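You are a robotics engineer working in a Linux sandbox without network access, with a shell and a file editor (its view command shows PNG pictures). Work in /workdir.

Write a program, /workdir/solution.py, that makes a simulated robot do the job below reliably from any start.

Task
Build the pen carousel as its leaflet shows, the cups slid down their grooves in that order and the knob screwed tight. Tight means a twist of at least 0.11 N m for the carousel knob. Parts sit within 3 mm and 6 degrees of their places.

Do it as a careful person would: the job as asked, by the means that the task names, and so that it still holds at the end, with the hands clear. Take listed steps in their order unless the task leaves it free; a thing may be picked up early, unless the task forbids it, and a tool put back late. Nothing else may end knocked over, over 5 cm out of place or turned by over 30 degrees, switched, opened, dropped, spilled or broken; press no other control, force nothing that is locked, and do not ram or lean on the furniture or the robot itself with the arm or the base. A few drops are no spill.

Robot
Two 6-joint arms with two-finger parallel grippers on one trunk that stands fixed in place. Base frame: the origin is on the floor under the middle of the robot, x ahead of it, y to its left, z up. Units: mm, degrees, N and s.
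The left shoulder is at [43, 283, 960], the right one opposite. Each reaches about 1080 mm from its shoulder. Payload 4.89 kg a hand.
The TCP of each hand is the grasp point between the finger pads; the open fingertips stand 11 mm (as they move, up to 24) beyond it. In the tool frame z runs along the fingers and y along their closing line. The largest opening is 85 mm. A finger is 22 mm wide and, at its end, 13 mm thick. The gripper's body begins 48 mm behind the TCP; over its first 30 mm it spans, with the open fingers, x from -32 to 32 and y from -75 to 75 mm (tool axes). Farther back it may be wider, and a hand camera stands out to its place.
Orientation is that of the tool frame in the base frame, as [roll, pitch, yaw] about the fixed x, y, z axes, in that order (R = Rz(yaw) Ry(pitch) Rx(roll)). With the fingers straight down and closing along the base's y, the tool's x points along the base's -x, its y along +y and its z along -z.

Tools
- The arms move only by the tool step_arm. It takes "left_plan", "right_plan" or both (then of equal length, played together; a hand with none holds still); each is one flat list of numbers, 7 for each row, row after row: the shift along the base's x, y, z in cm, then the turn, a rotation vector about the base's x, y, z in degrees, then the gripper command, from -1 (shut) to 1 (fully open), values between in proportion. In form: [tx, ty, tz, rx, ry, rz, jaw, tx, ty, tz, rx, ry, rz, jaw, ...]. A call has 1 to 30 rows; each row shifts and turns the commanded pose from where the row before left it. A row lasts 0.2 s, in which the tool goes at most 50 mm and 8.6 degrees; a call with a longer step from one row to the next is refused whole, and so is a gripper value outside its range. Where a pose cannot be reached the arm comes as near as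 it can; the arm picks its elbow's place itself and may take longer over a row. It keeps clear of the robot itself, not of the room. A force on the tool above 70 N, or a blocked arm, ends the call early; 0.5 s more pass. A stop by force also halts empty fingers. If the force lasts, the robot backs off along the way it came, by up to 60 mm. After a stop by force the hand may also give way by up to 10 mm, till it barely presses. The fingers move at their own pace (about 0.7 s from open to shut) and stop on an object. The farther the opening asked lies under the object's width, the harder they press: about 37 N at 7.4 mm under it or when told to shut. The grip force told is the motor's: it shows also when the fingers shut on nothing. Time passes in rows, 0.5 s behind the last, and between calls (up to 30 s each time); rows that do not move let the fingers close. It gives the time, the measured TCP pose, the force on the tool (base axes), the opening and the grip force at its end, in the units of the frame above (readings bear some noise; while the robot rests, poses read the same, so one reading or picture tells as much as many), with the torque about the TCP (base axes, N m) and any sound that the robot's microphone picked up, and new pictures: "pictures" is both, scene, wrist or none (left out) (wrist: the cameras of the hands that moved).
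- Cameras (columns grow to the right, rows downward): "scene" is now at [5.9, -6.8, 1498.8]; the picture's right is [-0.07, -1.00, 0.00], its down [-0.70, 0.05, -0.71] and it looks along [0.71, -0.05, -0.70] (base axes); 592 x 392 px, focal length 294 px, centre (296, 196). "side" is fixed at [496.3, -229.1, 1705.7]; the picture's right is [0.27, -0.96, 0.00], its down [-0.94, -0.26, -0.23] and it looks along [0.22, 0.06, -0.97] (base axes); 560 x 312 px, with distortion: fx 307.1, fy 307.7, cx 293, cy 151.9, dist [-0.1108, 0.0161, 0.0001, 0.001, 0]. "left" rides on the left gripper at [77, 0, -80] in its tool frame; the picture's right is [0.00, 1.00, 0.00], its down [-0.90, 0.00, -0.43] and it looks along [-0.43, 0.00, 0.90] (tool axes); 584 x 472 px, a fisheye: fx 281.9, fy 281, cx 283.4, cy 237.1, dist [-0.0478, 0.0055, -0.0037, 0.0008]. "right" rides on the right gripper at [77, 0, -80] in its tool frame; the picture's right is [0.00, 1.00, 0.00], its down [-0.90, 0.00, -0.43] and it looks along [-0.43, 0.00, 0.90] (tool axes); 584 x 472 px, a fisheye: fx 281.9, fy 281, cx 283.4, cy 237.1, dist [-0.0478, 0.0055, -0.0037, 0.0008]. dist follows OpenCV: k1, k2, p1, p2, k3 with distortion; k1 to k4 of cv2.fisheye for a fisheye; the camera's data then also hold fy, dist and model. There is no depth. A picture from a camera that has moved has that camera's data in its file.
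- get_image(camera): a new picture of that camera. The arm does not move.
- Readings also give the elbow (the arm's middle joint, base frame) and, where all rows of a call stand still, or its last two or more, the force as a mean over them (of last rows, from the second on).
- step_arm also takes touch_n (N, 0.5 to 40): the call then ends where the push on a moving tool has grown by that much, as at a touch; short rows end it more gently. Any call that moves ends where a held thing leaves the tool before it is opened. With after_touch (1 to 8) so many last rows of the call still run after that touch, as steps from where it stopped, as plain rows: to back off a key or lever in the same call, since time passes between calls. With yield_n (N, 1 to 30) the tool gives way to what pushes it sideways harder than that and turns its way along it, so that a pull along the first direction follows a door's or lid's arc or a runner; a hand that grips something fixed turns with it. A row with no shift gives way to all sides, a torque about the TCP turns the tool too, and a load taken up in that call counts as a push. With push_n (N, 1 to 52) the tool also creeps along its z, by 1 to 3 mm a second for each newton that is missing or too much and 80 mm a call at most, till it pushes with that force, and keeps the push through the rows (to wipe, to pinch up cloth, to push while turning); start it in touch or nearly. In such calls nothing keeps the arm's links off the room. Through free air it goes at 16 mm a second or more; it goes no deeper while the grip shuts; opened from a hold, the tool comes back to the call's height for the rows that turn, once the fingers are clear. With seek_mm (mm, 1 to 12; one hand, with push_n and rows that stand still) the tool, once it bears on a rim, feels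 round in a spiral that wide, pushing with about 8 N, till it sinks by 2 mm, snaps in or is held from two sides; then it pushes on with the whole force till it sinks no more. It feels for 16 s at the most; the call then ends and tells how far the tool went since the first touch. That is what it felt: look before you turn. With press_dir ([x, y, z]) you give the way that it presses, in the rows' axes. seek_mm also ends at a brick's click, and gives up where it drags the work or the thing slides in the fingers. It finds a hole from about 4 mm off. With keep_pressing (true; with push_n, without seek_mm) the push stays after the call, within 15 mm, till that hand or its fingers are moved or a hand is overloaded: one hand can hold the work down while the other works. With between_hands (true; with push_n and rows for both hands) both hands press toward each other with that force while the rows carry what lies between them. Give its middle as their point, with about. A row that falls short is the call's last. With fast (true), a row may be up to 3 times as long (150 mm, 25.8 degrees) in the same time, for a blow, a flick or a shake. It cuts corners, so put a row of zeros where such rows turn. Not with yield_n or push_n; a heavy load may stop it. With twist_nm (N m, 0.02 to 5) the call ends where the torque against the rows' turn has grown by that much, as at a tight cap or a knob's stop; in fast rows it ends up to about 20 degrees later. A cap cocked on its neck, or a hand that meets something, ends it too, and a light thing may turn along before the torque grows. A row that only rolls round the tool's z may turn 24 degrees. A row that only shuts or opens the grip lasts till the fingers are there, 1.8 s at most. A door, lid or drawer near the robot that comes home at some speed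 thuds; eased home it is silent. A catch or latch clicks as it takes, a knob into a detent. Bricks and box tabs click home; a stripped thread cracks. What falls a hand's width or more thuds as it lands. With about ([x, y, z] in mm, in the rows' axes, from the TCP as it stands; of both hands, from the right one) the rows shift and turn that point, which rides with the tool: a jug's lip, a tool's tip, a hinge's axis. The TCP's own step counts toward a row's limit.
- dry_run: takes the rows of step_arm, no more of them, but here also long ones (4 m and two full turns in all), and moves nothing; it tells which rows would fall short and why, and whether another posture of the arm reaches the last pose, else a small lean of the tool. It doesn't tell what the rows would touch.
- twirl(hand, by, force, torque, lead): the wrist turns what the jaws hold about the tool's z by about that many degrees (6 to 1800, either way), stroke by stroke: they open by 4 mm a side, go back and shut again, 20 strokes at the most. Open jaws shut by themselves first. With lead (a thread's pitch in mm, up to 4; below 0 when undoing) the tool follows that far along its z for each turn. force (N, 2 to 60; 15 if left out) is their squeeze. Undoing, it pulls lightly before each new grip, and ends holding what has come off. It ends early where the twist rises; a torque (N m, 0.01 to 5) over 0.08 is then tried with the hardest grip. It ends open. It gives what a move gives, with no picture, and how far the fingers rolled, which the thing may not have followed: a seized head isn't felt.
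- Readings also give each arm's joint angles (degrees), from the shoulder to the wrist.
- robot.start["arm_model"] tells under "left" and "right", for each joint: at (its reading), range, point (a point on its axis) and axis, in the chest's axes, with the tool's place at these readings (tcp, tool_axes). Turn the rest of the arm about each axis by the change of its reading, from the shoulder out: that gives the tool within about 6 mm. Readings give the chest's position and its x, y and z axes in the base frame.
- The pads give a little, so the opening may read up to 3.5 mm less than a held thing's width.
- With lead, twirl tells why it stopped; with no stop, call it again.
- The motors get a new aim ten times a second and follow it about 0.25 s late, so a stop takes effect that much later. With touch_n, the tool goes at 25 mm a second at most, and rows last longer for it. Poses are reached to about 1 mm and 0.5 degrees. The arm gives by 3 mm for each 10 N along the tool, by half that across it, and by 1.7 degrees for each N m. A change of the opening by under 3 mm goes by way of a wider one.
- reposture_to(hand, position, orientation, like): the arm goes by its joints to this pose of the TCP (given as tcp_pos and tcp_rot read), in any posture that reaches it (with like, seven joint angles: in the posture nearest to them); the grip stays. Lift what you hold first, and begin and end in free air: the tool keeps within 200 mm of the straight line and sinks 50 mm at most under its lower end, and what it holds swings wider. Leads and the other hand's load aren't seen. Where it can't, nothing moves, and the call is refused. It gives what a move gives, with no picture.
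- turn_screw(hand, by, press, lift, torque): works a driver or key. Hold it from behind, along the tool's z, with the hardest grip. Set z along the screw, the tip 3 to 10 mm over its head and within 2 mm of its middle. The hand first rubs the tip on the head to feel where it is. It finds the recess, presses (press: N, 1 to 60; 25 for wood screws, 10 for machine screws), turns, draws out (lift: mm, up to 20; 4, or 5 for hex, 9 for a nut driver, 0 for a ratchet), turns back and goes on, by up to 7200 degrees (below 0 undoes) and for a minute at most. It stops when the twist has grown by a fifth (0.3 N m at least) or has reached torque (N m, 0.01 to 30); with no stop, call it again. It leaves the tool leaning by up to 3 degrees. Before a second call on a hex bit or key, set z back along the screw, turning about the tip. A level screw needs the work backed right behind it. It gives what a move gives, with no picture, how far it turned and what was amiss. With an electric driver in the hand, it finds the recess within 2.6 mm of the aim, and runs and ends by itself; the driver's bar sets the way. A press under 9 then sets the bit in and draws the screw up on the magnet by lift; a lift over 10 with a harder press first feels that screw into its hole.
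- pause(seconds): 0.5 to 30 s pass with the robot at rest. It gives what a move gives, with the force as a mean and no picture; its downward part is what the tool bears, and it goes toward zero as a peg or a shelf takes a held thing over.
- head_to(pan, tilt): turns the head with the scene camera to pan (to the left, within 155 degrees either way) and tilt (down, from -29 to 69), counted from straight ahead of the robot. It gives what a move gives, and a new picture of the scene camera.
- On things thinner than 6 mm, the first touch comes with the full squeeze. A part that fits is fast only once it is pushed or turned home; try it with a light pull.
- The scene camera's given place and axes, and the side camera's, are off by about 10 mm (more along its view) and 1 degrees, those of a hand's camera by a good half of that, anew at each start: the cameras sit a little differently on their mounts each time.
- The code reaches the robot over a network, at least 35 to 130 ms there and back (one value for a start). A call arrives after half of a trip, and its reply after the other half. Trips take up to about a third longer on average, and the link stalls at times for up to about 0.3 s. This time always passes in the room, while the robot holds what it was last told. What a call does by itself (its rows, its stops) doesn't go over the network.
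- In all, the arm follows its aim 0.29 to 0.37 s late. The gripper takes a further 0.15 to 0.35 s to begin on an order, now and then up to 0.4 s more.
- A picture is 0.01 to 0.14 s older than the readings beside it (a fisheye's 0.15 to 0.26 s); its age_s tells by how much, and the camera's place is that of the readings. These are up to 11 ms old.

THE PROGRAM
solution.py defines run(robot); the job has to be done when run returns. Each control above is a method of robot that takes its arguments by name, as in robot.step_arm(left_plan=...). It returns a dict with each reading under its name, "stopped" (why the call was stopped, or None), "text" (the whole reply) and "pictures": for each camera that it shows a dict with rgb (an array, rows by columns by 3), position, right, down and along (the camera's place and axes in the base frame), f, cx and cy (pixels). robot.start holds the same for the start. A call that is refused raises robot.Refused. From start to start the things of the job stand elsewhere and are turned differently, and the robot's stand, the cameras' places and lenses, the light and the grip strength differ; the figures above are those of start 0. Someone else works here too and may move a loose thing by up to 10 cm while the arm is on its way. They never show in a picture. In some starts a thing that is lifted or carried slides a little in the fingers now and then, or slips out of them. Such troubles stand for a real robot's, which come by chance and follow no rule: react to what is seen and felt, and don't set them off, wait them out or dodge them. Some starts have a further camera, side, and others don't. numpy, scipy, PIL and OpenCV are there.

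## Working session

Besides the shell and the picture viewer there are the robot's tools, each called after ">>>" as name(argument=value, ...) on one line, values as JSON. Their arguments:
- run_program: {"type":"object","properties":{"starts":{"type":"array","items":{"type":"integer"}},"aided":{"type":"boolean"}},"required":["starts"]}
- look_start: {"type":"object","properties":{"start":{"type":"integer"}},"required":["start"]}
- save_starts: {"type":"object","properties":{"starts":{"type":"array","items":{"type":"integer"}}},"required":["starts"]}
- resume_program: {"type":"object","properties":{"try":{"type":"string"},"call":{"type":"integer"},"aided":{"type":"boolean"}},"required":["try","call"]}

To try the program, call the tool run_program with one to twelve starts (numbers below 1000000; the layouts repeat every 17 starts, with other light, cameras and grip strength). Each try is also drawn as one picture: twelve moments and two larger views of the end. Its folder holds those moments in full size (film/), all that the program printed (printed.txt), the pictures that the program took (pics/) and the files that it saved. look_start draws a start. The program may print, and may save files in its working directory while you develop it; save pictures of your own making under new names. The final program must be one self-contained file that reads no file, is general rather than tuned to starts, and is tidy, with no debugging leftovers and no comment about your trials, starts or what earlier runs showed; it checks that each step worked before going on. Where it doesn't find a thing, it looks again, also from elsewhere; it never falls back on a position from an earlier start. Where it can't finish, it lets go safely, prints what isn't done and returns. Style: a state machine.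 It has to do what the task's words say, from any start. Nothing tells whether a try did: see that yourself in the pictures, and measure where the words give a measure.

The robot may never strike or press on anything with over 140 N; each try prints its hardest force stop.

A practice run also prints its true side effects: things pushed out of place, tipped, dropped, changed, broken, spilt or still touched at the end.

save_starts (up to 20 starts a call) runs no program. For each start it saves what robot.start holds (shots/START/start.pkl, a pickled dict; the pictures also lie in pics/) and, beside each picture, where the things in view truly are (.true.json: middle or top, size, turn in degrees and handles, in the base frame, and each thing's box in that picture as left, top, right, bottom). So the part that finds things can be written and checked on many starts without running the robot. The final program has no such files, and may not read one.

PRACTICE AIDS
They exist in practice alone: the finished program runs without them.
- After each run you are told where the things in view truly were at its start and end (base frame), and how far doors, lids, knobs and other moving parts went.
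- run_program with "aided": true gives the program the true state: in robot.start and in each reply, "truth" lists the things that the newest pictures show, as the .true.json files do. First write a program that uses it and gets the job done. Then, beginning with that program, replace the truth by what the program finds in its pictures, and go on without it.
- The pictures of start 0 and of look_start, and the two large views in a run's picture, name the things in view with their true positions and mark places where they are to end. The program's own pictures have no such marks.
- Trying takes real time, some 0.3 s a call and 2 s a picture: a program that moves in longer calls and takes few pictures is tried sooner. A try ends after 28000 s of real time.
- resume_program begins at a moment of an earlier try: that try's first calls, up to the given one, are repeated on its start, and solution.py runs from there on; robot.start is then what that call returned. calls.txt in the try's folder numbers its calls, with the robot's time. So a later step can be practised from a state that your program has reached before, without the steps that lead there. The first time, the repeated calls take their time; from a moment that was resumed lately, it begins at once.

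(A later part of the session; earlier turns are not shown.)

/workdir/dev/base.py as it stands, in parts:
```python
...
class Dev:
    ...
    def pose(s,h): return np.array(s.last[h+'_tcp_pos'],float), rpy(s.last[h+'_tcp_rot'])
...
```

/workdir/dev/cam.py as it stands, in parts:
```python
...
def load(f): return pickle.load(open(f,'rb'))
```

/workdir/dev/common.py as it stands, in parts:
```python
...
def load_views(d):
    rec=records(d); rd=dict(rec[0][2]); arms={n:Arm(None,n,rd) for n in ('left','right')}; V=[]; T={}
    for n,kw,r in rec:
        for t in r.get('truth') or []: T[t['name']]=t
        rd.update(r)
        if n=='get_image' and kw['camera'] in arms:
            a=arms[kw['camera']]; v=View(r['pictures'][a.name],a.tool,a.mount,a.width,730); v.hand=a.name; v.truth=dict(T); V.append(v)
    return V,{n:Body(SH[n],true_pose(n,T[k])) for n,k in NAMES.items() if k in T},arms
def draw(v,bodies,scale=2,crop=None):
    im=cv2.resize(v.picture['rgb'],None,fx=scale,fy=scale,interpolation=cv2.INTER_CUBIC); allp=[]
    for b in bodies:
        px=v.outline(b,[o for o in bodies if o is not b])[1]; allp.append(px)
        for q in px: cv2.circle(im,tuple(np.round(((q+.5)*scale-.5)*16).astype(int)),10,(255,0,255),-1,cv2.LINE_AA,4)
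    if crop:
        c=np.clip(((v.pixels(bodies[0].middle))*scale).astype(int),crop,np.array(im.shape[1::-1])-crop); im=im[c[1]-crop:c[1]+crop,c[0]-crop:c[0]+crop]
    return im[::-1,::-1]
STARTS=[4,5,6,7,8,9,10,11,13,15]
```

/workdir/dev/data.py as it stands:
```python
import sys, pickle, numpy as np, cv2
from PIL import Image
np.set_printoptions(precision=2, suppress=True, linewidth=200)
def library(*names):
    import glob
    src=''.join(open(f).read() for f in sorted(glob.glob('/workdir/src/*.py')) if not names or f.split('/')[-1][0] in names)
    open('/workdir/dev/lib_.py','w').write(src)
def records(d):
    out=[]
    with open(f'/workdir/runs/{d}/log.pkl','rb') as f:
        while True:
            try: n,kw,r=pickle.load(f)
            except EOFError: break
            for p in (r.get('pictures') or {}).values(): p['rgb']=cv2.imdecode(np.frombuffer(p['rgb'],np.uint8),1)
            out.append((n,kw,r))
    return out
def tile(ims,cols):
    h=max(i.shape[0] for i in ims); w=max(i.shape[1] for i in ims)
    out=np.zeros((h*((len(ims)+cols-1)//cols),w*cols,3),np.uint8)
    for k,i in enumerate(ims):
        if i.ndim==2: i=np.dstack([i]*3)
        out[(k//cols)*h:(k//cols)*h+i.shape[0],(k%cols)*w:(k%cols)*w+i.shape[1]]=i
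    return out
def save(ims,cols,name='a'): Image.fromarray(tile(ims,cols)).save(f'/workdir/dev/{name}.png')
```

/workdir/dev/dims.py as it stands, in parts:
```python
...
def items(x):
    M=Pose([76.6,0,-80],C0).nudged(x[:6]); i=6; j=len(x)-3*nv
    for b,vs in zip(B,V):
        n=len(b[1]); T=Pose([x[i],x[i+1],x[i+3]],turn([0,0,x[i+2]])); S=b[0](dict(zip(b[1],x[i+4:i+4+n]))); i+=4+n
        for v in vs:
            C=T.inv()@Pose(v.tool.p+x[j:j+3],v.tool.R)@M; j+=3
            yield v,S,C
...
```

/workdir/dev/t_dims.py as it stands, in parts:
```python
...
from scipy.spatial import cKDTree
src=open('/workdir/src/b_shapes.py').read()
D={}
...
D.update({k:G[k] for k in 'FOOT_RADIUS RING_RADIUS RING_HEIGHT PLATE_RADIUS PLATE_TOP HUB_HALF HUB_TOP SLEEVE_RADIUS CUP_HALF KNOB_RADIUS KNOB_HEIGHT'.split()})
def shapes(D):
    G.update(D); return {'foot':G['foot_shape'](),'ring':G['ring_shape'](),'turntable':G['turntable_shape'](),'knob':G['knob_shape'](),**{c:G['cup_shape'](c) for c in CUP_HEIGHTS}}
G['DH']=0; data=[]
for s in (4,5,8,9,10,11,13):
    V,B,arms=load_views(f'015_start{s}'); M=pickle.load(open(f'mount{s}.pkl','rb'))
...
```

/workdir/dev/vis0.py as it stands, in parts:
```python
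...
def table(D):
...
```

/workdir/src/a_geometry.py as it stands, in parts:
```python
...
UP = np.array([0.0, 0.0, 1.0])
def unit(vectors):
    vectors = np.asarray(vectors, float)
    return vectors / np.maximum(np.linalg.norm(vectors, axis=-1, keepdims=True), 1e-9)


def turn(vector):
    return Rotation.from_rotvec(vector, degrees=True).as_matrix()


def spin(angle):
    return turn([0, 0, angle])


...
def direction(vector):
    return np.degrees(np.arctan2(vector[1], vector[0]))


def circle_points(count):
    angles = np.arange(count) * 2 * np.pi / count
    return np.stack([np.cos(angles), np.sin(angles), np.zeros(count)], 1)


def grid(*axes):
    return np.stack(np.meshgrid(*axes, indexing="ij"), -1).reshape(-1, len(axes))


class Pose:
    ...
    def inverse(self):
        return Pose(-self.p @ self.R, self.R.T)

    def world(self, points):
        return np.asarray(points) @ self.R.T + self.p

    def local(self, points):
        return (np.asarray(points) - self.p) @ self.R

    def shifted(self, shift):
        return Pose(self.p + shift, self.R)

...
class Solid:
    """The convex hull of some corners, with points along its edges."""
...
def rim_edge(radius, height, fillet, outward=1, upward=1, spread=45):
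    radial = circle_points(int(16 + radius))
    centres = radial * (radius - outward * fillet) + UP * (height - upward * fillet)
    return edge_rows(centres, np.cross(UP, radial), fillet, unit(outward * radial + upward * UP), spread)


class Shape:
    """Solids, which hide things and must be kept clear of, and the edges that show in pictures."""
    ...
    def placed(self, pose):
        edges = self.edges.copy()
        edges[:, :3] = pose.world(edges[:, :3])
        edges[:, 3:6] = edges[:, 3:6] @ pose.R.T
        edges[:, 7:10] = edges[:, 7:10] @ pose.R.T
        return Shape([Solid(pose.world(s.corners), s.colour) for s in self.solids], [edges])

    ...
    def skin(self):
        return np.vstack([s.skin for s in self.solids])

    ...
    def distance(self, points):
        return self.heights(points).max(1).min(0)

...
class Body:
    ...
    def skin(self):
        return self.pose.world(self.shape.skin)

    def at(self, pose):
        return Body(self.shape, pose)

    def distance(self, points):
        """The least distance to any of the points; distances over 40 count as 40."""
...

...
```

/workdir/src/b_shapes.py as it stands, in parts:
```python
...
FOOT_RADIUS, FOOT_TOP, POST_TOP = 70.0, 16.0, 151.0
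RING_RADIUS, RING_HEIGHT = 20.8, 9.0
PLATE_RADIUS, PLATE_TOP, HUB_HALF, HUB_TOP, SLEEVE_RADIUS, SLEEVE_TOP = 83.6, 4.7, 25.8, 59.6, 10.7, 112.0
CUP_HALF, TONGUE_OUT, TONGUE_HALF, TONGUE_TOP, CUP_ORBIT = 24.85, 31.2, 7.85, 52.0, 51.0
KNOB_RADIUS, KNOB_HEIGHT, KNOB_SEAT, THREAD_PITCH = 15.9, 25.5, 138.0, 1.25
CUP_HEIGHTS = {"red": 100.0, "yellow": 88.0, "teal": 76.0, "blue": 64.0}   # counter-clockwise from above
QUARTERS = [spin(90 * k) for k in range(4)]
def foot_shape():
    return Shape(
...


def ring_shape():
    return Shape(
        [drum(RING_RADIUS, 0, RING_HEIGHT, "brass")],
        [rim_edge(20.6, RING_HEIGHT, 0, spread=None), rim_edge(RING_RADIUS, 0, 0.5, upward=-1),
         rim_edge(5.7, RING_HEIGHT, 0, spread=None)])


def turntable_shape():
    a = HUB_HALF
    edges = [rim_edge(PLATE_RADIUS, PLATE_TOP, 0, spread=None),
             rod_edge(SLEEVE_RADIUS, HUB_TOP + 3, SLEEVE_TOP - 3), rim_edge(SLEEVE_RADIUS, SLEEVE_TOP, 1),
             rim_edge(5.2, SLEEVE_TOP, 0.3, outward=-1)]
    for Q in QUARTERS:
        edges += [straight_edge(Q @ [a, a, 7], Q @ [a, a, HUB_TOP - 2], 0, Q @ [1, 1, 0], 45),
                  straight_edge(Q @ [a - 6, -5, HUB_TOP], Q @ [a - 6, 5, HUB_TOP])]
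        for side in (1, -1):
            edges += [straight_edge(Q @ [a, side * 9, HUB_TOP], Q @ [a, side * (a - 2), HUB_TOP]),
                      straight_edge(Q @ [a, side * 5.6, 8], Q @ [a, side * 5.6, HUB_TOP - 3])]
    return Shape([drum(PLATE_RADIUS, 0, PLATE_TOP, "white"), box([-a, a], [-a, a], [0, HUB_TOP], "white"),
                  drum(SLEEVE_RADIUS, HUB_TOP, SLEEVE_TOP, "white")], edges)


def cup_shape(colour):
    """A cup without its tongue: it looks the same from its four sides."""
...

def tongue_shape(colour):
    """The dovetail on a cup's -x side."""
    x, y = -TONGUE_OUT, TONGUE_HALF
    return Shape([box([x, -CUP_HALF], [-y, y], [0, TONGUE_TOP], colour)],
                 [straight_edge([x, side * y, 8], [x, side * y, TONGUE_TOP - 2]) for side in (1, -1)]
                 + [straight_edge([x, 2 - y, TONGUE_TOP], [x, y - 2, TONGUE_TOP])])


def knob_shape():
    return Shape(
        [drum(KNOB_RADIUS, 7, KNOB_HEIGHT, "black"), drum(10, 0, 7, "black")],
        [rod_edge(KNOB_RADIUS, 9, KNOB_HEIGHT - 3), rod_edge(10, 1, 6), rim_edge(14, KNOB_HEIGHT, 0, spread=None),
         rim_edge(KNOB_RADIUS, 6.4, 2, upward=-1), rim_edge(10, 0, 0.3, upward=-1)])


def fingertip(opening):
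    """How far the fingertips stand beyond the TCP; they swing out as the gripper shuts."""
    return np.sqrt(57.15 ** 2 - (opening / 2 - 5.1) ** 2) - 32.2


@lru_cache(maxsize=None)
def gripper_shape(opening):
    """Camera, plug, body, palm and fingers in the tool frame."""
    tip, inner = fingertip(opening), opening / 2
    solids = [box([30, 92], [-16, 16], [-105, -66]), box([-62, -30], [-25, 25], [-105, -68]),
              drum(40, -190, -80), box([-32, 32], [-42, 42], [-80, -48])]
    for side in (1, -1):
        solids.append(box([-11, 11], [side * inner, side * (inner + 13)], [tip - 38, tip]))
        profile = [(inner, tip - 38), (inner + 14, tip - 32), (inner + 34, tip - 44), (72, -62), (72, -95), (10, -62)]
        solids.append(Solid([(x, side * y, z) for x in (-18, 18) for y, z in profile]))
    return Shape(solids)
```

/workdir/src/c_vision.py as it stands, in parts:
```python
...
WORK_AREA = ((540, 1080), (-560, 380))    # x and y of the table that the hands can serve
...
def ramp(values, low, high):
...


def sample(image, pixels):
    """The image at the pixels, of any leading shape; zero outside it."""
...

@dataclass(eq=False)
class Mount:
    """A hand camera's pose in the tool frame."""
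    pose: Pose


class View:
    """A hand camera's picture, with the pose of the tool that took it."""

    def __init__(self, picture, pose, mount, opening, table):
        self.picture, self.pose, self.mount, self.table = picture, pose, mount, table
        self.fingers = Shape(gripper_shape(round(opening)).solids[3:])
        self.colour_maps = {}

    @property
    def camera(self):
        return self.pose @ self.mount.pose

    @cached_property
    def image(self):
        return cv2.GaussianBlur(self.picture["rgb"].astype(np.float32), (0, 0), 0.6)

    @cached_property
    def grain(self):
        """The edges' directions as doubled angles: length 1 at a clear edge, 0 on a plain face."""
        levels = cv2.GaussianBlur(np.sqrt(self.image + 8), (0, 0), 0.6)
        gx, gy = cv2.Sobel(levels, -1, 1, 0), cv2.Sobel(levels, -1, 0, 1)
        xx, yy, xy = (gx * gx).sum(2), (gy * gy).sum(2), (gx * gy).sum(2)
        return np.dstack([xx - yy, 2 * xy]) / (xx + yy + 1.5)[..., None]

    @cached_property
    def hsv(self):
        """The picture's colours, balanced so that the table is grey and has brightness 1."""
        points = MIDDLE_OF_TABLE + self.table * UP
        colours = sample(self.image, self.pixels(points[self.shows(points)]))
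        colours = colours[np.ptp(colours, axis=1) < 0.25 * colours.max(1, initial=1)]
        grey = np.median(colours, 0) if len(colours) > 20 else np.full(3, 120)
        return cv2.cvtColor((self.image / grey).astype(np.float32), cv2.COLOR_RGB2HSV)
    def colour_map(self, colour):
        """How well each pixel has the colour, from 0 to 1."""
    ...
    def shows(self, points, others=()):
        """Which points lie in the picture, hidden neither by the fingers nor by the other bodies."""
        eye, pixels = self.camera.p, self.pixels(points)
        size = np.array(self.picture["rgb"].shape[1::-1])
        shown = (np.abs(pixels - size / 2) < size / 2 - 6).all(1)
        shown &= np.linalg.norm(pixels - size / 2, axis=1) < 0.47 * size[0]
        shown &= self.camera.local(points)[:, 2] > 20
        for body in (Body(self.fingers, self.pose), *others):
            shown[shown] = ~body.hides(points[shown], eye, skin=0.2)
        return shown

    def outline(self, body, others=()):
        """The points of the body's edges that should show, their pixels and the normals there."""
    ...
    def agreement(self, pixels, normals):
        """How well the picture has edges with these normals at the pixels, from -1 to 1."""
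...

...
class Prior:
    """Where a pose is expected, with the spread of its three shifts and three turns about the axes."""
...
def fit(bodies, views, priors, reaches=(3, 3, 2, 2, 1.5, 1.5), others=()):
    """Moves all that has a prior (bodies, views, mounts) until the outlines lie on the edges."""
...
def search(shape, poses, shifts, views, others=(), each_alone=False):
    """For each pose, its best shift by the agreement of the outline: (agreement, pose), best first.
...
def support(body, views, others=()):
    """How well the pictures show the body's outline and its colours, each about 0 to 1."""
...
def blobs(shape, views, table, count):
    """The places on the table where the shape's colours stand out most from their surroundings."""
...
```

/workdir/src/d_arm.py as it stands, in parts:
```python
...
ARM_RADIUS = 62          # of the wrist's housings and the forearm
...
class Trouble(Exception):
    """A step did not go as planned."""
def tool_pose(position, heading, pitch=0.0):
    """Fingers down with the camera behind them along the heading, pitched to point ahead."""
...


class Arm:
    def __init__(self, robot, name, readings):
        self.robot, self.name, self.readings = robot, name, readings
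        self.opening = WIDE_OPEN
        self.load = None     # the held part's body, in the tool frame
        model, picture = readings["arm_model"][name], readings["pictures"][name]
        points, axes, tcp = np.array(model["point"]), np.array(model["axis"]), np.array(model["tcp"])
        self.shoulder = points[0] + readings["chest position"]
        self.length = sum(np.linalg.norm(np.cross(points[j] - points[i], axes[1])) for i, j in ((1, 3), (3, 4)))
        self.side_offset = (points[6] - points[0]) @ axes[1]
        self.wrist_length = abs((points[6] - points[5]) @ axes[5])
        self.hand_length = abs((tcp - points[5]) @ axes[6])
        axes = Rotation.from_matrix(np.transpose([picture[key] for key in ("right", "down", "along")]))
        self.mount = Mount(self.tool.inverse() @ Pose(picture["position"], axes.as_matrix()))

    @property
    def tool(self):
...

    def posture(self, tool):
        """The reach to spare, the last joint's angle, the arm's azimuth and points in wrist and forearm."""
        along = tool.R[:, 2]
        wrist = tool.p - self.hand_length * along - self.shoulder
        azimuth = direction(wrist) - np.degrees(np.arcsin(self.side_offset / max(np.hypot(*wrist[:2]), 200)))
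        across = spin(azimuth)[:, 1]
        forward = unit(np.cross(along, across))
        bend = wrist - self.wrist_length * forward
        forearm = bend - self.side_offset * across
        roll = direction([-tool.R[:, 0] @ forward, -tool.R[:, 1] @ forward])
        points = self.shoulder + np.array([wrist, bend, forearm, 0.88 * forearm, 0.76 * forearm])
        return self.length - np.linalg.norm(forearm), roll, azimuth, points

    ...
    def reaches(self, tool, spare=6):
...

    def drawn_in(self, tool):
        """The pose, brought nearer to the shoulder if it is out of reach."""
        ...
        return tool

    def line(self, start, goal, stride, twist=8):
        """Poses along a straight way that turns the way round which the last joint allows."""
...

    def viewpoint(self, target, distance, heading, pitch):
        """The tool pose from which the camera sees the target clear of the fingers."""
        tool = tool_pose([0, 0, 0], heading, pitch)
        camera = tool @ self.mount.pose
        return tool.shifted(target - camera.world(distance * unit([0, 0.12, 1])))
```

```bash
cd /workdir && python - <<'E'
p='/workdir/src/b_shapes.py'; s=open(p).read()
s=s.replace('20.8, 9.0','20.9, 8.7').replace('83.6, 4.7,','83.6, 4.5,').replace('24.85, 31.2','24.8, 31.2').replace('15.9, 25.5,','15.9, 25.2,').replace('rim_edge(20.6,','rim_edge(20.75,').replace('rim_edge(14,','rim_edge(14.2,').replace('rim_edge(5.2, SLEEVE_TOP, 0.3, outward=-1)','rim_edge(5.2, SLEEVE_TOP, 0, spread=None)')
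open(p,'w').write(s)
p='/workdir/src/c_vision.py'; s=open(p).read()
s+='''def tongue_votes(cup, colour, views, others):
    """For each side of a cup, how clearly the views show a tongue there (above 0) or none (below)."""
    votes = np.zeros(4)
    ridge = grid([1.5 - TONGUE_OUT], np.linspace(-6, 6, 4), np.linspace(8, TONGUE_TOP - 3, 12))
    for view in views:
        own = view.outline(cup)[1]
        if len(own) < 20:
            continue
        hull = cv2.convexHull(view.pixels(cup.skin).astype(np.float32))
        weight = ramp(np.linalg.norm(cup.middle - view.camera.p), 600, 300)
        for side, Q in enumerate(QUARTERS):
            tongue = Body(tongue_shape(colour), cup.pose @ Pose(R=Q))
            _, pixels, normals = view.outline(tongue, (cup, *others))
            apart = np.linalg.norm(pixels[:, None] - own, axis=2).min(1) > 3.5
            creases = view.agreement(pixels[apart], normals[apart]) - 0.33
            points = tongue.pose.world(ridge)
            pixels = view.pixels(points[view.shows(points, (cup, *others))])
            beside = np.array([cv2.pointPolygonTest(hull, tuple(pixel), True) < -1.2 for pixel in pixels], bool)
            bulge = sample(view.colour_map(colour), pixels[beside]) - 0.5
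            votes[side] += weight * (creases.sum() / max(len(creases), 25) + bulge.sum() / max(len(bulge), 20))
    return votes


'''
open(p,'w').write(s)
p='/workdir/src/b_shapes.py'; s=open(p).read()
s=s.replace('def tongue_shape','@lru_cache(maxsize=None)\ndef tongue_shape')
open(p,'w').write(s)
E
cat > dev/t_tongue.py <<'E'
from common import *
for s in STARTS:
    V,B,arms=load_views(f'015_start{s}'); M=pickle.load(open(f'mount{s}.pkl','rb'))
    for n,a in arms.items(): a.mount.pose=M[n]
    SV=V[:5]+V[13:18]; row=[]
    for i,c in enumerate(CUP_HEIGHTS):
        b=B[c]; rest=[o for o in B.values() if o is not b]; fit([b],SV,{b:Prior(b.pose,(3,3,1,.1,.1,3))},others=rest)
        v1=tongue_votes(b,c,SV,rest); v2=v1+tongue_votes(b,c,V[18+2*i:20+2*i],rest)
        row.append('%5.2f %5.2f -> %5.2f %5.2f'%(v1[0],v1[1:].max(),v2[0],v2[1:].max()))
    print(s,' | '.join(row))
E
cd dev; python t_tongue.py
```

```text
4  1.69 -0.42 ->  2.02 -0.42 |  0.86 -0.73 ->  1.23 -1.02 |  0.35 -0.38 ->  0.39 -0.38 |  0.50 -0.51 ->  1.02 -0.51
5  0.92 -0.80 ->  0.92 -1.25 |  1.18 -0.39 ->  2.50 -0.76 |  0.99 -0.47 ->  0.99 -0.74 |  1.22 -1.01 ->  1.22 -1.78
6  0.72 -0.76 ->  1.29 -1.59 |  2.21 -1.19 ->  2.21 -1.35 |  0.42 -0.16 ->  0.42 -0.36 |  0.19 -1.17 ->  0.49 -1.35
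7  0.64 -0.41 ->  0.93 -0.41 |  1.59 -1.21 ->  1.99 -1.21 | -0.72 -0.75 -> -0.57 -1.01 |  0.64 -0.52 ->  0.82 -0.69
8  0.32 -0.77 ->  0.92 -1.36 |  0.99 -0.60 ->  1.43 -0.96 |  0.71  0.00 ->  0.81  0.00 |  0.69 -0.81 ->  1.00 -0.81
9  1.74 -0.43 ->  2.18 -0.43 |  0.72 -0.25 ->  2.03 -0.43 |  1.69 -0.31 ->  1.90 -0.83 |  0.78 -0.67 ->  1.09 -0.67
10  1.44 -0.38 ->  1.89 -0.75 |  0.81 -0.92 ->  1.92 -0.94 |  0.75 -1.38 ->  1.12 -1.38 |  0.17 -1.22 ->  0.17 -1.79
11  0.51 -1.22 ->  1.36 -1.61 |  0.95 -0.46 ->  1.12 -0.46 |  0.30 -0.77 ->  1.35 -1.23 |  0.43 -1.08 ->  0.46 -1.70
13  0.14 -0.61 ->  0.24 -0.61 |  0.70 -0.34 ->  1.14 -0.47 |  0.32 -0.30 ->  0.66 -0.50 |  0.16 -0.26 ->  0.41 -0.26
15  0.22 -0.06 ->  0.41 -0.06 |  2.18 -0.67 ->  2.49 -1.64 |  1.16 -0.29 ->  2.14 -0.64 |  0.13 -0.60 ->  0.05 -0.60
```

```bash
cd /workdir/dev && python - <<'E'
from common import *
V,B,arms=load_views('015_start7'); M=pickle.load(open('mount7.pkl','rb'))
for n,a in arms.items(): a.mount.pose=M[n]
b=B['teal']; rest=[o for o in B.values() if o is not b]; SV=V[:5]+V[13:18]; fit([b],SV,{b:Prior(b.pose,(3,3,1,.1,.1,3))},others=rest)
ims=[]
for v in SV+V[22:24]:
    t=tongue_votes(b,'teal',[v],rest); print(t)
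    if abs(t[0])>.05: ims+=[draw(v,[Body(b.shape+tongue_shape('teal'),b.pose)],4,150), draw(v,[Body(Shape(b.shape.solids,[b.shape.edges[:1]]),b.pose)],4,150)]
save(ims,4)
E
```

```text
[0. 0. 0. 0.]
[0. 0. 0. 0.]
[0. 0. 0. 0.]
[ 0.    0.   -0.08 -0.14]
[ 0.   -0.36 -0.02  0.  ]
[ 0.    0.   -0.01 -0.11]
[ 0.   -0.51 -0.51 -0.23]
[ 0.    0.   -0.13 -0.08]
[-0.11  0.    0.   -0.42]
[-0.6  -0.14  0.   -0.48]
[ 0.14  0.    0.   -0.53]
[ 0.    0.   -0.61 -1.32]
```

View /workdir/dev/a.png

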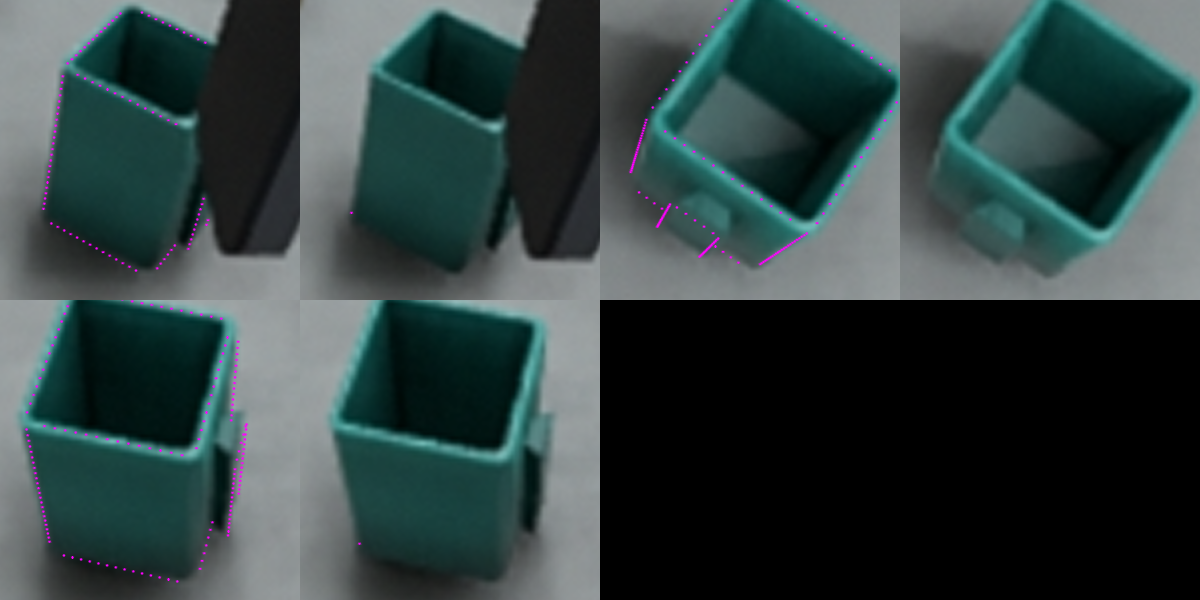

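```bash
cd /workdir/dev && sed -e "s/G\['cup_shape'\](c) for/G['cup_shape'](c)+G['tongue_shape'].__wrapped__(c) for/" -e "s/^def shapes/D={k:G[k] for k in 'TONGUE_OUT TONGUE_HALF TONGUE_TOP'.split()}\ndef shapes/" -e 's/(4,5,8,9,10,11,13)/(4,5,8,9)/' -e 's/^for k,old,new,val in .*/for k,old,new,val in ():/' t_dims.py > t_dims2.py && python t_dims2.py | head -3 | cut -c1-100
```

```text
{'TONGUE_OUT': 30.94, 'TONGUE_HALF': 7.89, 'TONGUE_TOP': 53.72} {'foot': 0.14, 'ring': 0.2, 'turntab
{'TONGUE_OUT': 30.9, 'TONGUE_HALF': 7.87, 'TONGUE_TOP': 54.67} {'foot': 0.12, 'ring': 0.19, 'turntab
{'TONGUE_OUT': 30.9, 'TONGUE_HALF': 7.87, 'TONGUE_TOP': 54.93} {'foot': 0.12, 'ring': 0.19, 'turntab
```

```bash
cd /workdir && python - <<'E'
p='/workdir/src/b_shapes.py'; s=open(p).read()
s=s.replace('24.8, 31.2, 7.85, 52.0, 51.0','24.8, 30.9, 7.85, 55.0, 51.0')
s=s.replace('''def gripper_shape(opening):
    """Camera, plug, body, palm and fingers in the tool frame."""''','''def gripper_shape(opening, trim=0):
    """Camera, plug, body, palm and fingers in the tool frame; trim shortens the fingertips."""''')
s=s.replace('[tip - 38, tip]))','[tip - 38, tip - trim]))')
s=s.replace('''def fingertip(''','''@dataclass(eq=False)
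class Part:
    name: str
    plain: Shape          # its shape while it is not known which way it faces
    period: int           # the turn after which that shape looks the same again; 0 if it is round
    width: float          # between the pads
    grip: float           # the height of the point that the pads hold
    depth: float          # how far the fingertips go past that point
    entry: float = 0.0    # its height over the table where it meets its mate
    seat: Pose = None     # its place in the foot's frame
    body: Body = None     # where it was seen last
    lost: bool = True
    votes: np.ndarray = None    # for a cup whose tongue is still sought

    @property
    def is_cup(self):
        return self.name.endswith("cup")

    @property
    def colour(self):
        return self.plain.solids[0].colour


def kit():
    """The parts in the leaflet's order."""
    plate = FOOT_TOP + RING_HEIGHT
    cups = [Part(colour + " cup", cup_shape(colour), 90, 2 * CUP_HALF, height - 14, 14, plate + HUB_TOP,
                 Pose(R=Q) @ Pose([CUP_ORBIT, 0, plate + PLATE_TOP]))
            for Q, (colour, height) in zip(QUARTERS, CUP_HEIGHTS.items())]
    return [Part("foot", foot_shape(), 0, 10, POST_TOP - 18, 20),
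            Part("ring", ring_shape(), 0, 2 * RING_RADIUS, RING_HEIGHT / 2, 10, POST_TOP, Pose(FOOT_TOP * UP)),
            Part("turntable", turntable_shape(), 90, 2 * SLEEVE_RADIUS, SLEEVE_TOP - 18, 20, POST_TOP, Pose(plate * UP)),
            *cups,
            Part("knob", knob_shape(), 0, 2 * KNOB_RADIUS, 16, 12, POST_TOP, Pose(KNOB_SEAT * UP))]


def fingertip(''')
open(p,'w').write(s)

p='/workdir/src/c_vision.py'; s=open(p).read()
s=s.replace('''        weight = ramp(np.linalg.norm(cup.middle - view.camera.p), 600, 300)
''','''        sight = cup.middle - view.camera.p
        weight = ramp(np.linalg.norm(sight), 600, 300) * ramp(np.linalg.norm(unit(sight)[:2]), 0.25, 0.45)
''')
s=s.replace('''        self.fingers = Shape(gripper_shape(round(opening)).solids[3:])
''','''        self.hiding = [Body(Shape(gripper_shape(round(opening)).solids[3:]), pose)]
''').replace('for body in (Body(self.fingers, self.pose), *others):','for body in (*self.hiding, *others):')
open(p,'w').write(s)

p='/workdir/src/d_arm.py'; s=open(p).read()
s=s.replace('''        self.mount = Mount(self.tool.inverse() @ Pose(picture["position"], axes.as_matrix()))
''','''        self.mount = Mount(self.tool.inverse() @ Pose(picture["position"], axes.as_matrix()))
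        self.lens = picture
''')
s=s.replace('''    def posture(self''','''    @property
    def force(self):
        return np.array(self.readings[self.name + "_wrist_force"])

    @property
    def side(self):
        return np.sign(self.shoulder[1])

    def carried(self, tool):
        """The bodies that the hand would hold at that pose."""
        return [self.load.at(tool @ self.load.pose)] if self.load else []

    def posture(self''')
s=s.replace('''    def viewpoint(''','''    def imagine(self, tool):
        """A view from that pose, good only for telling what would show."""
        return View(self.lens, tool, self.mount, self.width, None)

    def viewpoint(''')
open(p,'w').write(s)
E
cat > src/e_table.py <<'E'
# ------------------------------------------------------------------ what is known of the table

USUAL_TABLE_HEIGHT = 730.0    # a first guess; the survey measures it
STANDING = (15, 15, 0.4, 0.15, 0.15, 10)    # spreads of a part's pose
TUMBLED = (10, 10, 5, 10, 10, 10)


def square_of_shifts(reach, step=2.0):
    return grid(*[np.arange(-reach, reach + 0.1, step)] * 2, [0])


def lying_turns(part):
    """The turns from upright in which a part can come to rest."""
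    return [turn([0, 90, 0]), turn([180, 0, 0])] if part.is_cup or part.name == "knob" else []


def resting(shape, place, R, floor):
    """The pose with the shape's middle over the place and its lowest point on the floor."""
    return Pose([*(place - R @ shape.middle)[:2], floor - (shape.skin @ R[2]).min()], R)


def wedge(toward, start, slope, height, table):
    """Unknown ground that rises away from the parts, beyond start in the direction toward."""
    profile = [(start, 0), (start + slope * height, height), (start + 400, height), (start + 400, 0)]
    corners = [(x, y, table + z) for x, z in profile for y in (-1200, 1200)]
    return Body(Shape([Solid(corners)]), Pose(R=spin(toward)))


class Table:
    """The table's height, the growing carousel (base) and the parts that are still loose."""

    def __init__(self):
        self.height = USUAL_TABLE_HEIGHT
        self.base, *self.loose = kit()
        self.built = []
        self.footprints = np.zeros((0, 2))
        self.surroundings = []

    @property
    def parts(self):
        return [self.base, *self.loose]

    def bodies(self, *but):
        return [part.body for part in self.parts if not part.lost and part not in but]

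    def calibrate(self, views, mounts):
        """Finds the cameras' mounts, the table's height and the parts from views of them all."""
        priors = {mount: Prior(mount.pose, (6, 6, 9, 0.8, 0.8, 0.8)) for mount in mounts}
        priors.update({view: Prior(view.pose, (0.25, 0.25, 0.25, 0.03, 0.03, 0.03)) for view in views})

        def adjust(bodies, reaches):
            own = {body: Prior(body.pose, (20, 20, 10, 0.1, 0.1, 20)) for body in bodies}
            fit(bodies, views, {**priors, **own}, reaches)
            self.height = np.median([body.pose.p[2] for body in bodies])

        places = {part: blobs(part.plain, views, self.height, 4) for part in self.parts}
        rough = []
        for part in self.parts:
            if part.plain.radius > 40 and len(places[part]):
                poses = [Pose(place, R) for place in places[part][:2] for R in self.turns(part)]
                pose = search(part.plain, poses, square_of_shifts(21, 3), views, each_alone=True)[0][1]
                rough.append(Body(part.plain, pose))
        if len(rough) < 3:
            raise Trouble("too few parts are in sight to calibrate the cameras")
        adjust(rough, (16, 10, 6, 4, 3, 2))
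        found = [part for part in self.parts if self.locate(part, views, places[part])]
        if len(found) < 4:
            raise Trouble("the pictures do not agree with each other")
        adjust([part.body for part in found], (4, 3, 2, 1.5, 1.5))
        for part in found:
            self.put(part, part.body.pose.shifted((self.height - part.body.pose.p[2]) * UP), views)

    @staticmethod
    def turns(part):
        return [spin(angle) for angle in range(0, part.period or 1, 10)]

    def put(self, part, pose, views):
        """Takes note of a part that has been found anew."""
        part.body, part.lost = Body(part.plain, pose), False
        if part.is_cup:
            part.votes = tongue_votes(part.body, part.colour, views, self.bodies(part))
        self.footprints = np.vstack([self.footprints, part.body.skin[:, :2]])
        far, left, right = self.footprints[:, 0].max(), self.footprints[:, 1].max(), -self.footprints[:, 1].min()
        self.surroundings = [wedge(0, far + 15, 0.45, 280, self.height),
                             wedge(90, left + 30, 1, 115, self.height), wedge(-90, right + 30, 1, 115, self.height)]

    def locate(self, part, views, places=None, tumbled=False):
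        """Seeks a part all over the table, upright or also tumbled; tells whether it was found."""
        shape, others = part.plain, self.bodies(part)
        shifts = square_of_shifts(10 + shape.radius // 8 * 2)
        best, best_merit = None, 0
        for place in blobs(shape, views, self.height, 4) if places is None else places:
            trials = [([Pose([*place[:2], floor], R) for R in self.turns(part)], shifts, STANDING)
                      for floor in self.floors(part, place)]
            for lying in lying_turns(part) if tumbled else []:
                poses = [resting(shape, place, spin(angle) @ lying, self.height) for angle in range(0, 360, 10)]
                trials.append((poses, square_of_shifts(24), TUMBLED))
            for poses, steps, spread in trials:
                for _, pose in search(shape, poses, steps, views, others)[:1 if spread is STANDING else 4]:
                    body = Body(shape, pose)
                    fit([body], views, {body: Prior(pose, spread)}, others=others)
                    edges, colour = support(body, views, others)
                    if edges > 0.6 and colour > 0.35 and edges > best_merit:
                        best, best_merit = body, edges
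            if best_merit > 0.78 and not tumbled:
                break
        if best:
            self.put(part, best.pose, views)
        return best is not None

    def floors(self, part, place):
        """The heights on which a part may stand at a place: the table, or the carousel's disc."""
        if part is self.base or self.base.lost or np.hypot(*(place - self.base.body.pose.p)[:2]) > PLATE_RADIUS:
            return [self.height]
        return [self.height, self.height + FOOT_TOP + (RING_HEIGHT + PLATE_TOP) * (len(self.built) > 1)]

    def track(self, part, views, others=(), spread=None):
        """Measures a part near its last pose; tells whether it is still there."""
        body, others = part.body.at(part.body.pose), [*self.bodies(part), *others]
        spread = spread or (STANDING if body.pose.tilt < 2 else TUMBLED)
        fit([body], views, {body: Prior(body.pose, spread)}, (9, 4, 3, 2, 1.5, 1.5), others)
        edges, colour = support(body, views, others)
        part.lost = edges < 0.42
        if not part.lost:
            part.body = body
        return not part.lost

    def review(self, view, others=(), but=()):
        """Marks as lost the parts that the view should show and does not."""
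        for part in self.parts:
            if part.lost or part in but or np.linalg.norm(part.body.middle - view.camera.p) > 480:
                continue
            hiding = [*self.bodies(part), *others]
            whole = len(part.body.shape.outline(part.body.pose.local(view.camera.p))[0])
            if len(view.outline(part.body, hiding)[0]) > 0.7 * whole:
                part.lost = search(part.body.shape, [part.body.pose], square_of_shifts(3, 1), [view], hiding)[0][0] < 0.3

    def room(self, arm, tool, opening, carried=(), but=()):
        """The least gap, up to 40 mm, between an arm with its hand at that pose and anything else."""
        hand = [Body(gripper_shape(round(opening), trim=5), tool), *carried]
        links = arm.posture(tool)[3]
        gaps = [body.skin[:, 2].min() - self.height for body in hand] + [links[:, 2].min() - ARM_RADIUS - self.height]
        for body in self.bodies(*but) + self.surroundings:
            gaps += [body.gap(piece) for piece in hand]
            gaps.append(body.shape.distance(body.pose.local(links)).min() - ARM_RADIUS)
        return min(gaps)

    def places(self, radius):
        """Points where a thing of that radius stands within the ground that the parts have covered."""
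        points = grid(*(np.arange(*span, 12.0) for span in WORK_AREA))
        sides = ConvexHull(self.footprints).equations
        points = points[(points @ sides[:, :2].T + sides[:, 2]).max(1) < -radius]
        return np.c_[points, np.full(len(points), self.height)]

    def mounted(self, part, seat):
        """Adds the part to the carousel, whose frame turns so that the part has its own seat."""
        turned = seat @ part.seat.inverse()
        self.base.plain = self.base.plain.placed(turned.inverse()) + part.body.shape.placed(part.seat)
        self.base.body = Body(self.base.plain, self.base.body.pose @ turned)
        self.base.period = 360 if part.is_cup else max(self.base.period, part.period)
        if part.name == "turntable":
            self.base.width, self.base.grip, self.base.depth = 8, POST_TOP - 6, 5
        self.loose.remove(part)
        self.built.append(part)


E
cat > src/f_plan.py <<'E'
# ------------------------------------------------------------------ planning

SPREAD = 17           # how much wider than the part the fingers open
LEAST_ROOM = 4
SAFE_HEIGHT = 205     # of the TCP over the table: the fingers clear the post


@dataclass
class Plan:
    cost: float
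    arm: Arm
    part: Part
    grip: Pose          # the tool in the part's frame
    goal: Pose          # the part in the base frame
    mounts: bool        # on the carousel; else it is set down on the table


def lean(tool):
    """The fingers' angle from straight down."""
    return 180 - tool.tilt


def grips(part):
    """The ways to take a part from above, as tool poses in the part's frame."""
    pose, tip = part.body.pose, fingertip(part.width)
    if not part.is_cup and pose.tilt > 30:
        first = direction(pose.R.T @ np.cross(pose.R[:, 2], UP))
    else:
        first = 0
    floor = part.body.skin[:, 2].min() + 1.5
    for angle in range(0, 360, 90 if part.is_cup else 15):
        closing = pose.R @ spin(first + angle)[:, 0]
        if abs(closing[2]) > 0.5:
            continue
        down = unit(closing[2] * closing - UP)
        for pitch in (0, 12, -12, 22, -22, 33, -33, 45, -45, 55, -55):
            R = np.stack([np.cross(closing, down), closing, down], 1) @ turn([0, -pitch, 0])
            tool = Pose(pose.world(part.grip * UP) - (tip - part.depth) * R[:, 2], R)
            lowest = tool.world(grid([-11, 11], [-part.width / 2 - 13, part.width / 2 + 13], [tip]))[:, 2].min()
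            yield pose.inverse() @ tool.shifted(max(0, floor - lowest) * UP)


def hover(part, tool):
    """The tool's pose raised until the fingertips are well over the part."""
    return tool.shifted((part.body.skin[:, 2].max() + 45 - tool.p[2]) * UP)


def effort(arm, tool, raised):
    """What it costs an arm to work at a pose and at the raised one; infinite if it cannot."""
    if lean(tool) > 58 or not (arm.reaches(tool) and arm.reaches(raised, spare=8)):
        return np.inf
    spare, roll, _, _ = arm.posture(raised)
    return lean(tool) * (1.2 if tool.R[2, 0] < 0 else 1) + 0.5 * max(0, 30 - spare) + 0.2 * max(0, abs(roll) - 120)


def crowding(room):
    return np.inf if room < LEAST_ROOM else 2 * max(0, 14 - room)


def best_plan(table, arms, part, goals, mounts):
    """The cheapest hand, grip and goal, out of goals given as (cost, pose); None if there is none."""
    opening, starts, best = part.width + SPREAD, [], None
    for arm, grip in itertools.product(arms, grips(part)):
        tool = part.body.pose @ grip
        if not (mounts and part.name == "knob" and lean(tool) > 3):
            sees_tongue = part.is_cup and grip.R[0, 0] < -0.5
            starts.append((effort(arm, tool, hover(part, tool)) + 10 * (not sees_tongue) + 3 * arm.parked, arm, grip))
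    for cost, arm, grip in sorted(starts, key=lambda start: start[0]):
        if cost >= (best.cost if best else np.inf):
            break
        cost += crowding(table.room(arm, part.body.pose @ grip, opening))
        ends = []
        for extra, goal in goals if np.isfinite(cost) else []:
            rise = table.height + part.entry + 20 - goal.p[2] if mounts else 50
            ends.append((cost + extra + effort(arm, goal @ grip, (goal @ grip).shifted(rise * UP)), goal))
        for total, goal in sorted(ends, key=lambda end: end[0])[:8]:
            if total >= (best.cost if best else np.inf):
                break
            lowest = goal.shifted((POST_TOP - FOOT_TOP - 40) * UP) if mounts and part.name == "ring" else goal
            total += crowding(table.room(arm, lowest @ grip, opening, but=[part]))
            if total < (best.cost if best else np.inf):
                best = Plan(total, arm, part, grip, goal, mounts)
    return best


def serves(arm, place, height, spare):
    """Whether the arm reaches that high over a place with its fingers straight down."""
    return arm.spare(tool_pose(place + height * UP, 0)) > spare


def mounting_plan(table, arms, part):
    first_cup = part.is_cup and not table.built[-1].is_cup
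    angles = range(0, 360, 90 if first_cup else 360 if part.is_cup else 15)
    goals = [(0, table.base.body.pose @ Pose(R=spin(angle)) @ part.seat) for angle in angles]
    return best_plan(table, arms, part, goals, True)


def setting_down_plan(table, arms, part):
    """Brings a part to a free place, upright if it can, where the hand that builds reaches it."""
    shape, centre = part.body.shape, table.base.body.pose.p
    radius = np.linalg.norm(shape.skin[:, :2], axis=1).max()
    builder = max(arms, key=lambda arm: arm.spare(tool_pose(centre + SAFE_HEIGHT * UP, 0)))
    others = np.vstack([body.skin for body in table.bodies(part)] + [centre + (PLATE_RADIUS + 8) * circle_points(40)])
    choices = []
    for place in table.places(min(radius, 45) - 12):
        gap = min(np.hypot(*(others - place)[:, :2].T).min(), np.hypot(*(centre - place)[:2]) - PLATE_RADIUS) - radius
        if gap > 8 and serves(builder, place, 160, 20):
            choices.append((max(0, 55 - gap) + 0.05 * np.linalg.norm(place - part.body.middle), place))
    places = []
    for cost, place in sorted(choices, key=lambda choice: choice[0]):
        if len(places) < 8 and all(np.linalg.norm(place - other) > 45 for _, other in places):
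            places.append((cost, place))
    upside_down = part.body.pose.tilt > 135
    for R in ([turn([0, 90, 0]) @ spin(angle) for angle in range(0, 360, 90 if part.is_cup else 15)]
              if upside_down else [np.eye(3)]):
        goals = [(cost + 0.1 * abs(angle) * part.is_cup, resting(shape, place, spin(angle) @ R, table.height))
                 for cost, place in places for angle in range(-180, 180, 20)]
        plan = best_plan(table, arms, part, goals, False)
        if plan:
            return plan
    return None


def building_site(table, arms):
    """The place nearest to the foot where one hand can do all the work, and the parts in its way."""
    centre = table.base.body.pose.p

    def blockers(place):
        return [part for part in table.loose if not part.lost and part is not table.loose[0]
                and np.hypot(*(part.body.skin - place)[:, :2].T).min() < PLATE_RADIUS + 5]

    def workable(place, spare):
        return any(serves(arm, place, SAFE_HEIGHT + 10, CUP_ORBIT + spare) for arm in arms)

    if workable(centre, 8):
        return centre, blockers(centre) if len(table.built) == 1 else []
    places = [place for place in table.places(FOOT_RADIUS - 15) if workable(place, 20)]
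    if not places:
        raise Trouble("there is no place within reach to build on")
    site = min(places, key=lambda place: np.linalg.norm(place - centre) + 150 * len(blockers(place)))
    return site, blockers(site)


def route(table, arm, goal, but=()):
    """Up, across and down again, no higher than is needed to keep clear of everything."""
    start, margin = arm.tool, 14 if arm.load else 25
    lowest = max(start.p[2], goal.p[2])
    if any(part.lost for part in table.parts):
        lowest = max(lowest, table.height + SAFE_HEIGHT)
    for height in lowest + np.arange(0, 260, 12):
        up, over = (arm.drawn_in(tool.shifted((height - tool.p[2]) * UP)) for tool in (start, goal))
        across = arm.line(up, over, 20, twist=12)
        if all(arm.spare(tool) > 2 and table.room(arm, tool, arm.width, arm.carried(tool), but) > margin
               for tool in across):
            return [up, over, goal]
    raise Trouble("there is no free way")


E
python - <<'E'
p='/workdir/src/d_arm.py'; s=open(p).read()
s=s.replace("        self.load = None ","        self.parked = False\n        self.load = None ")
open(p,'w').write(s)
E
```

```text
(no output)
```

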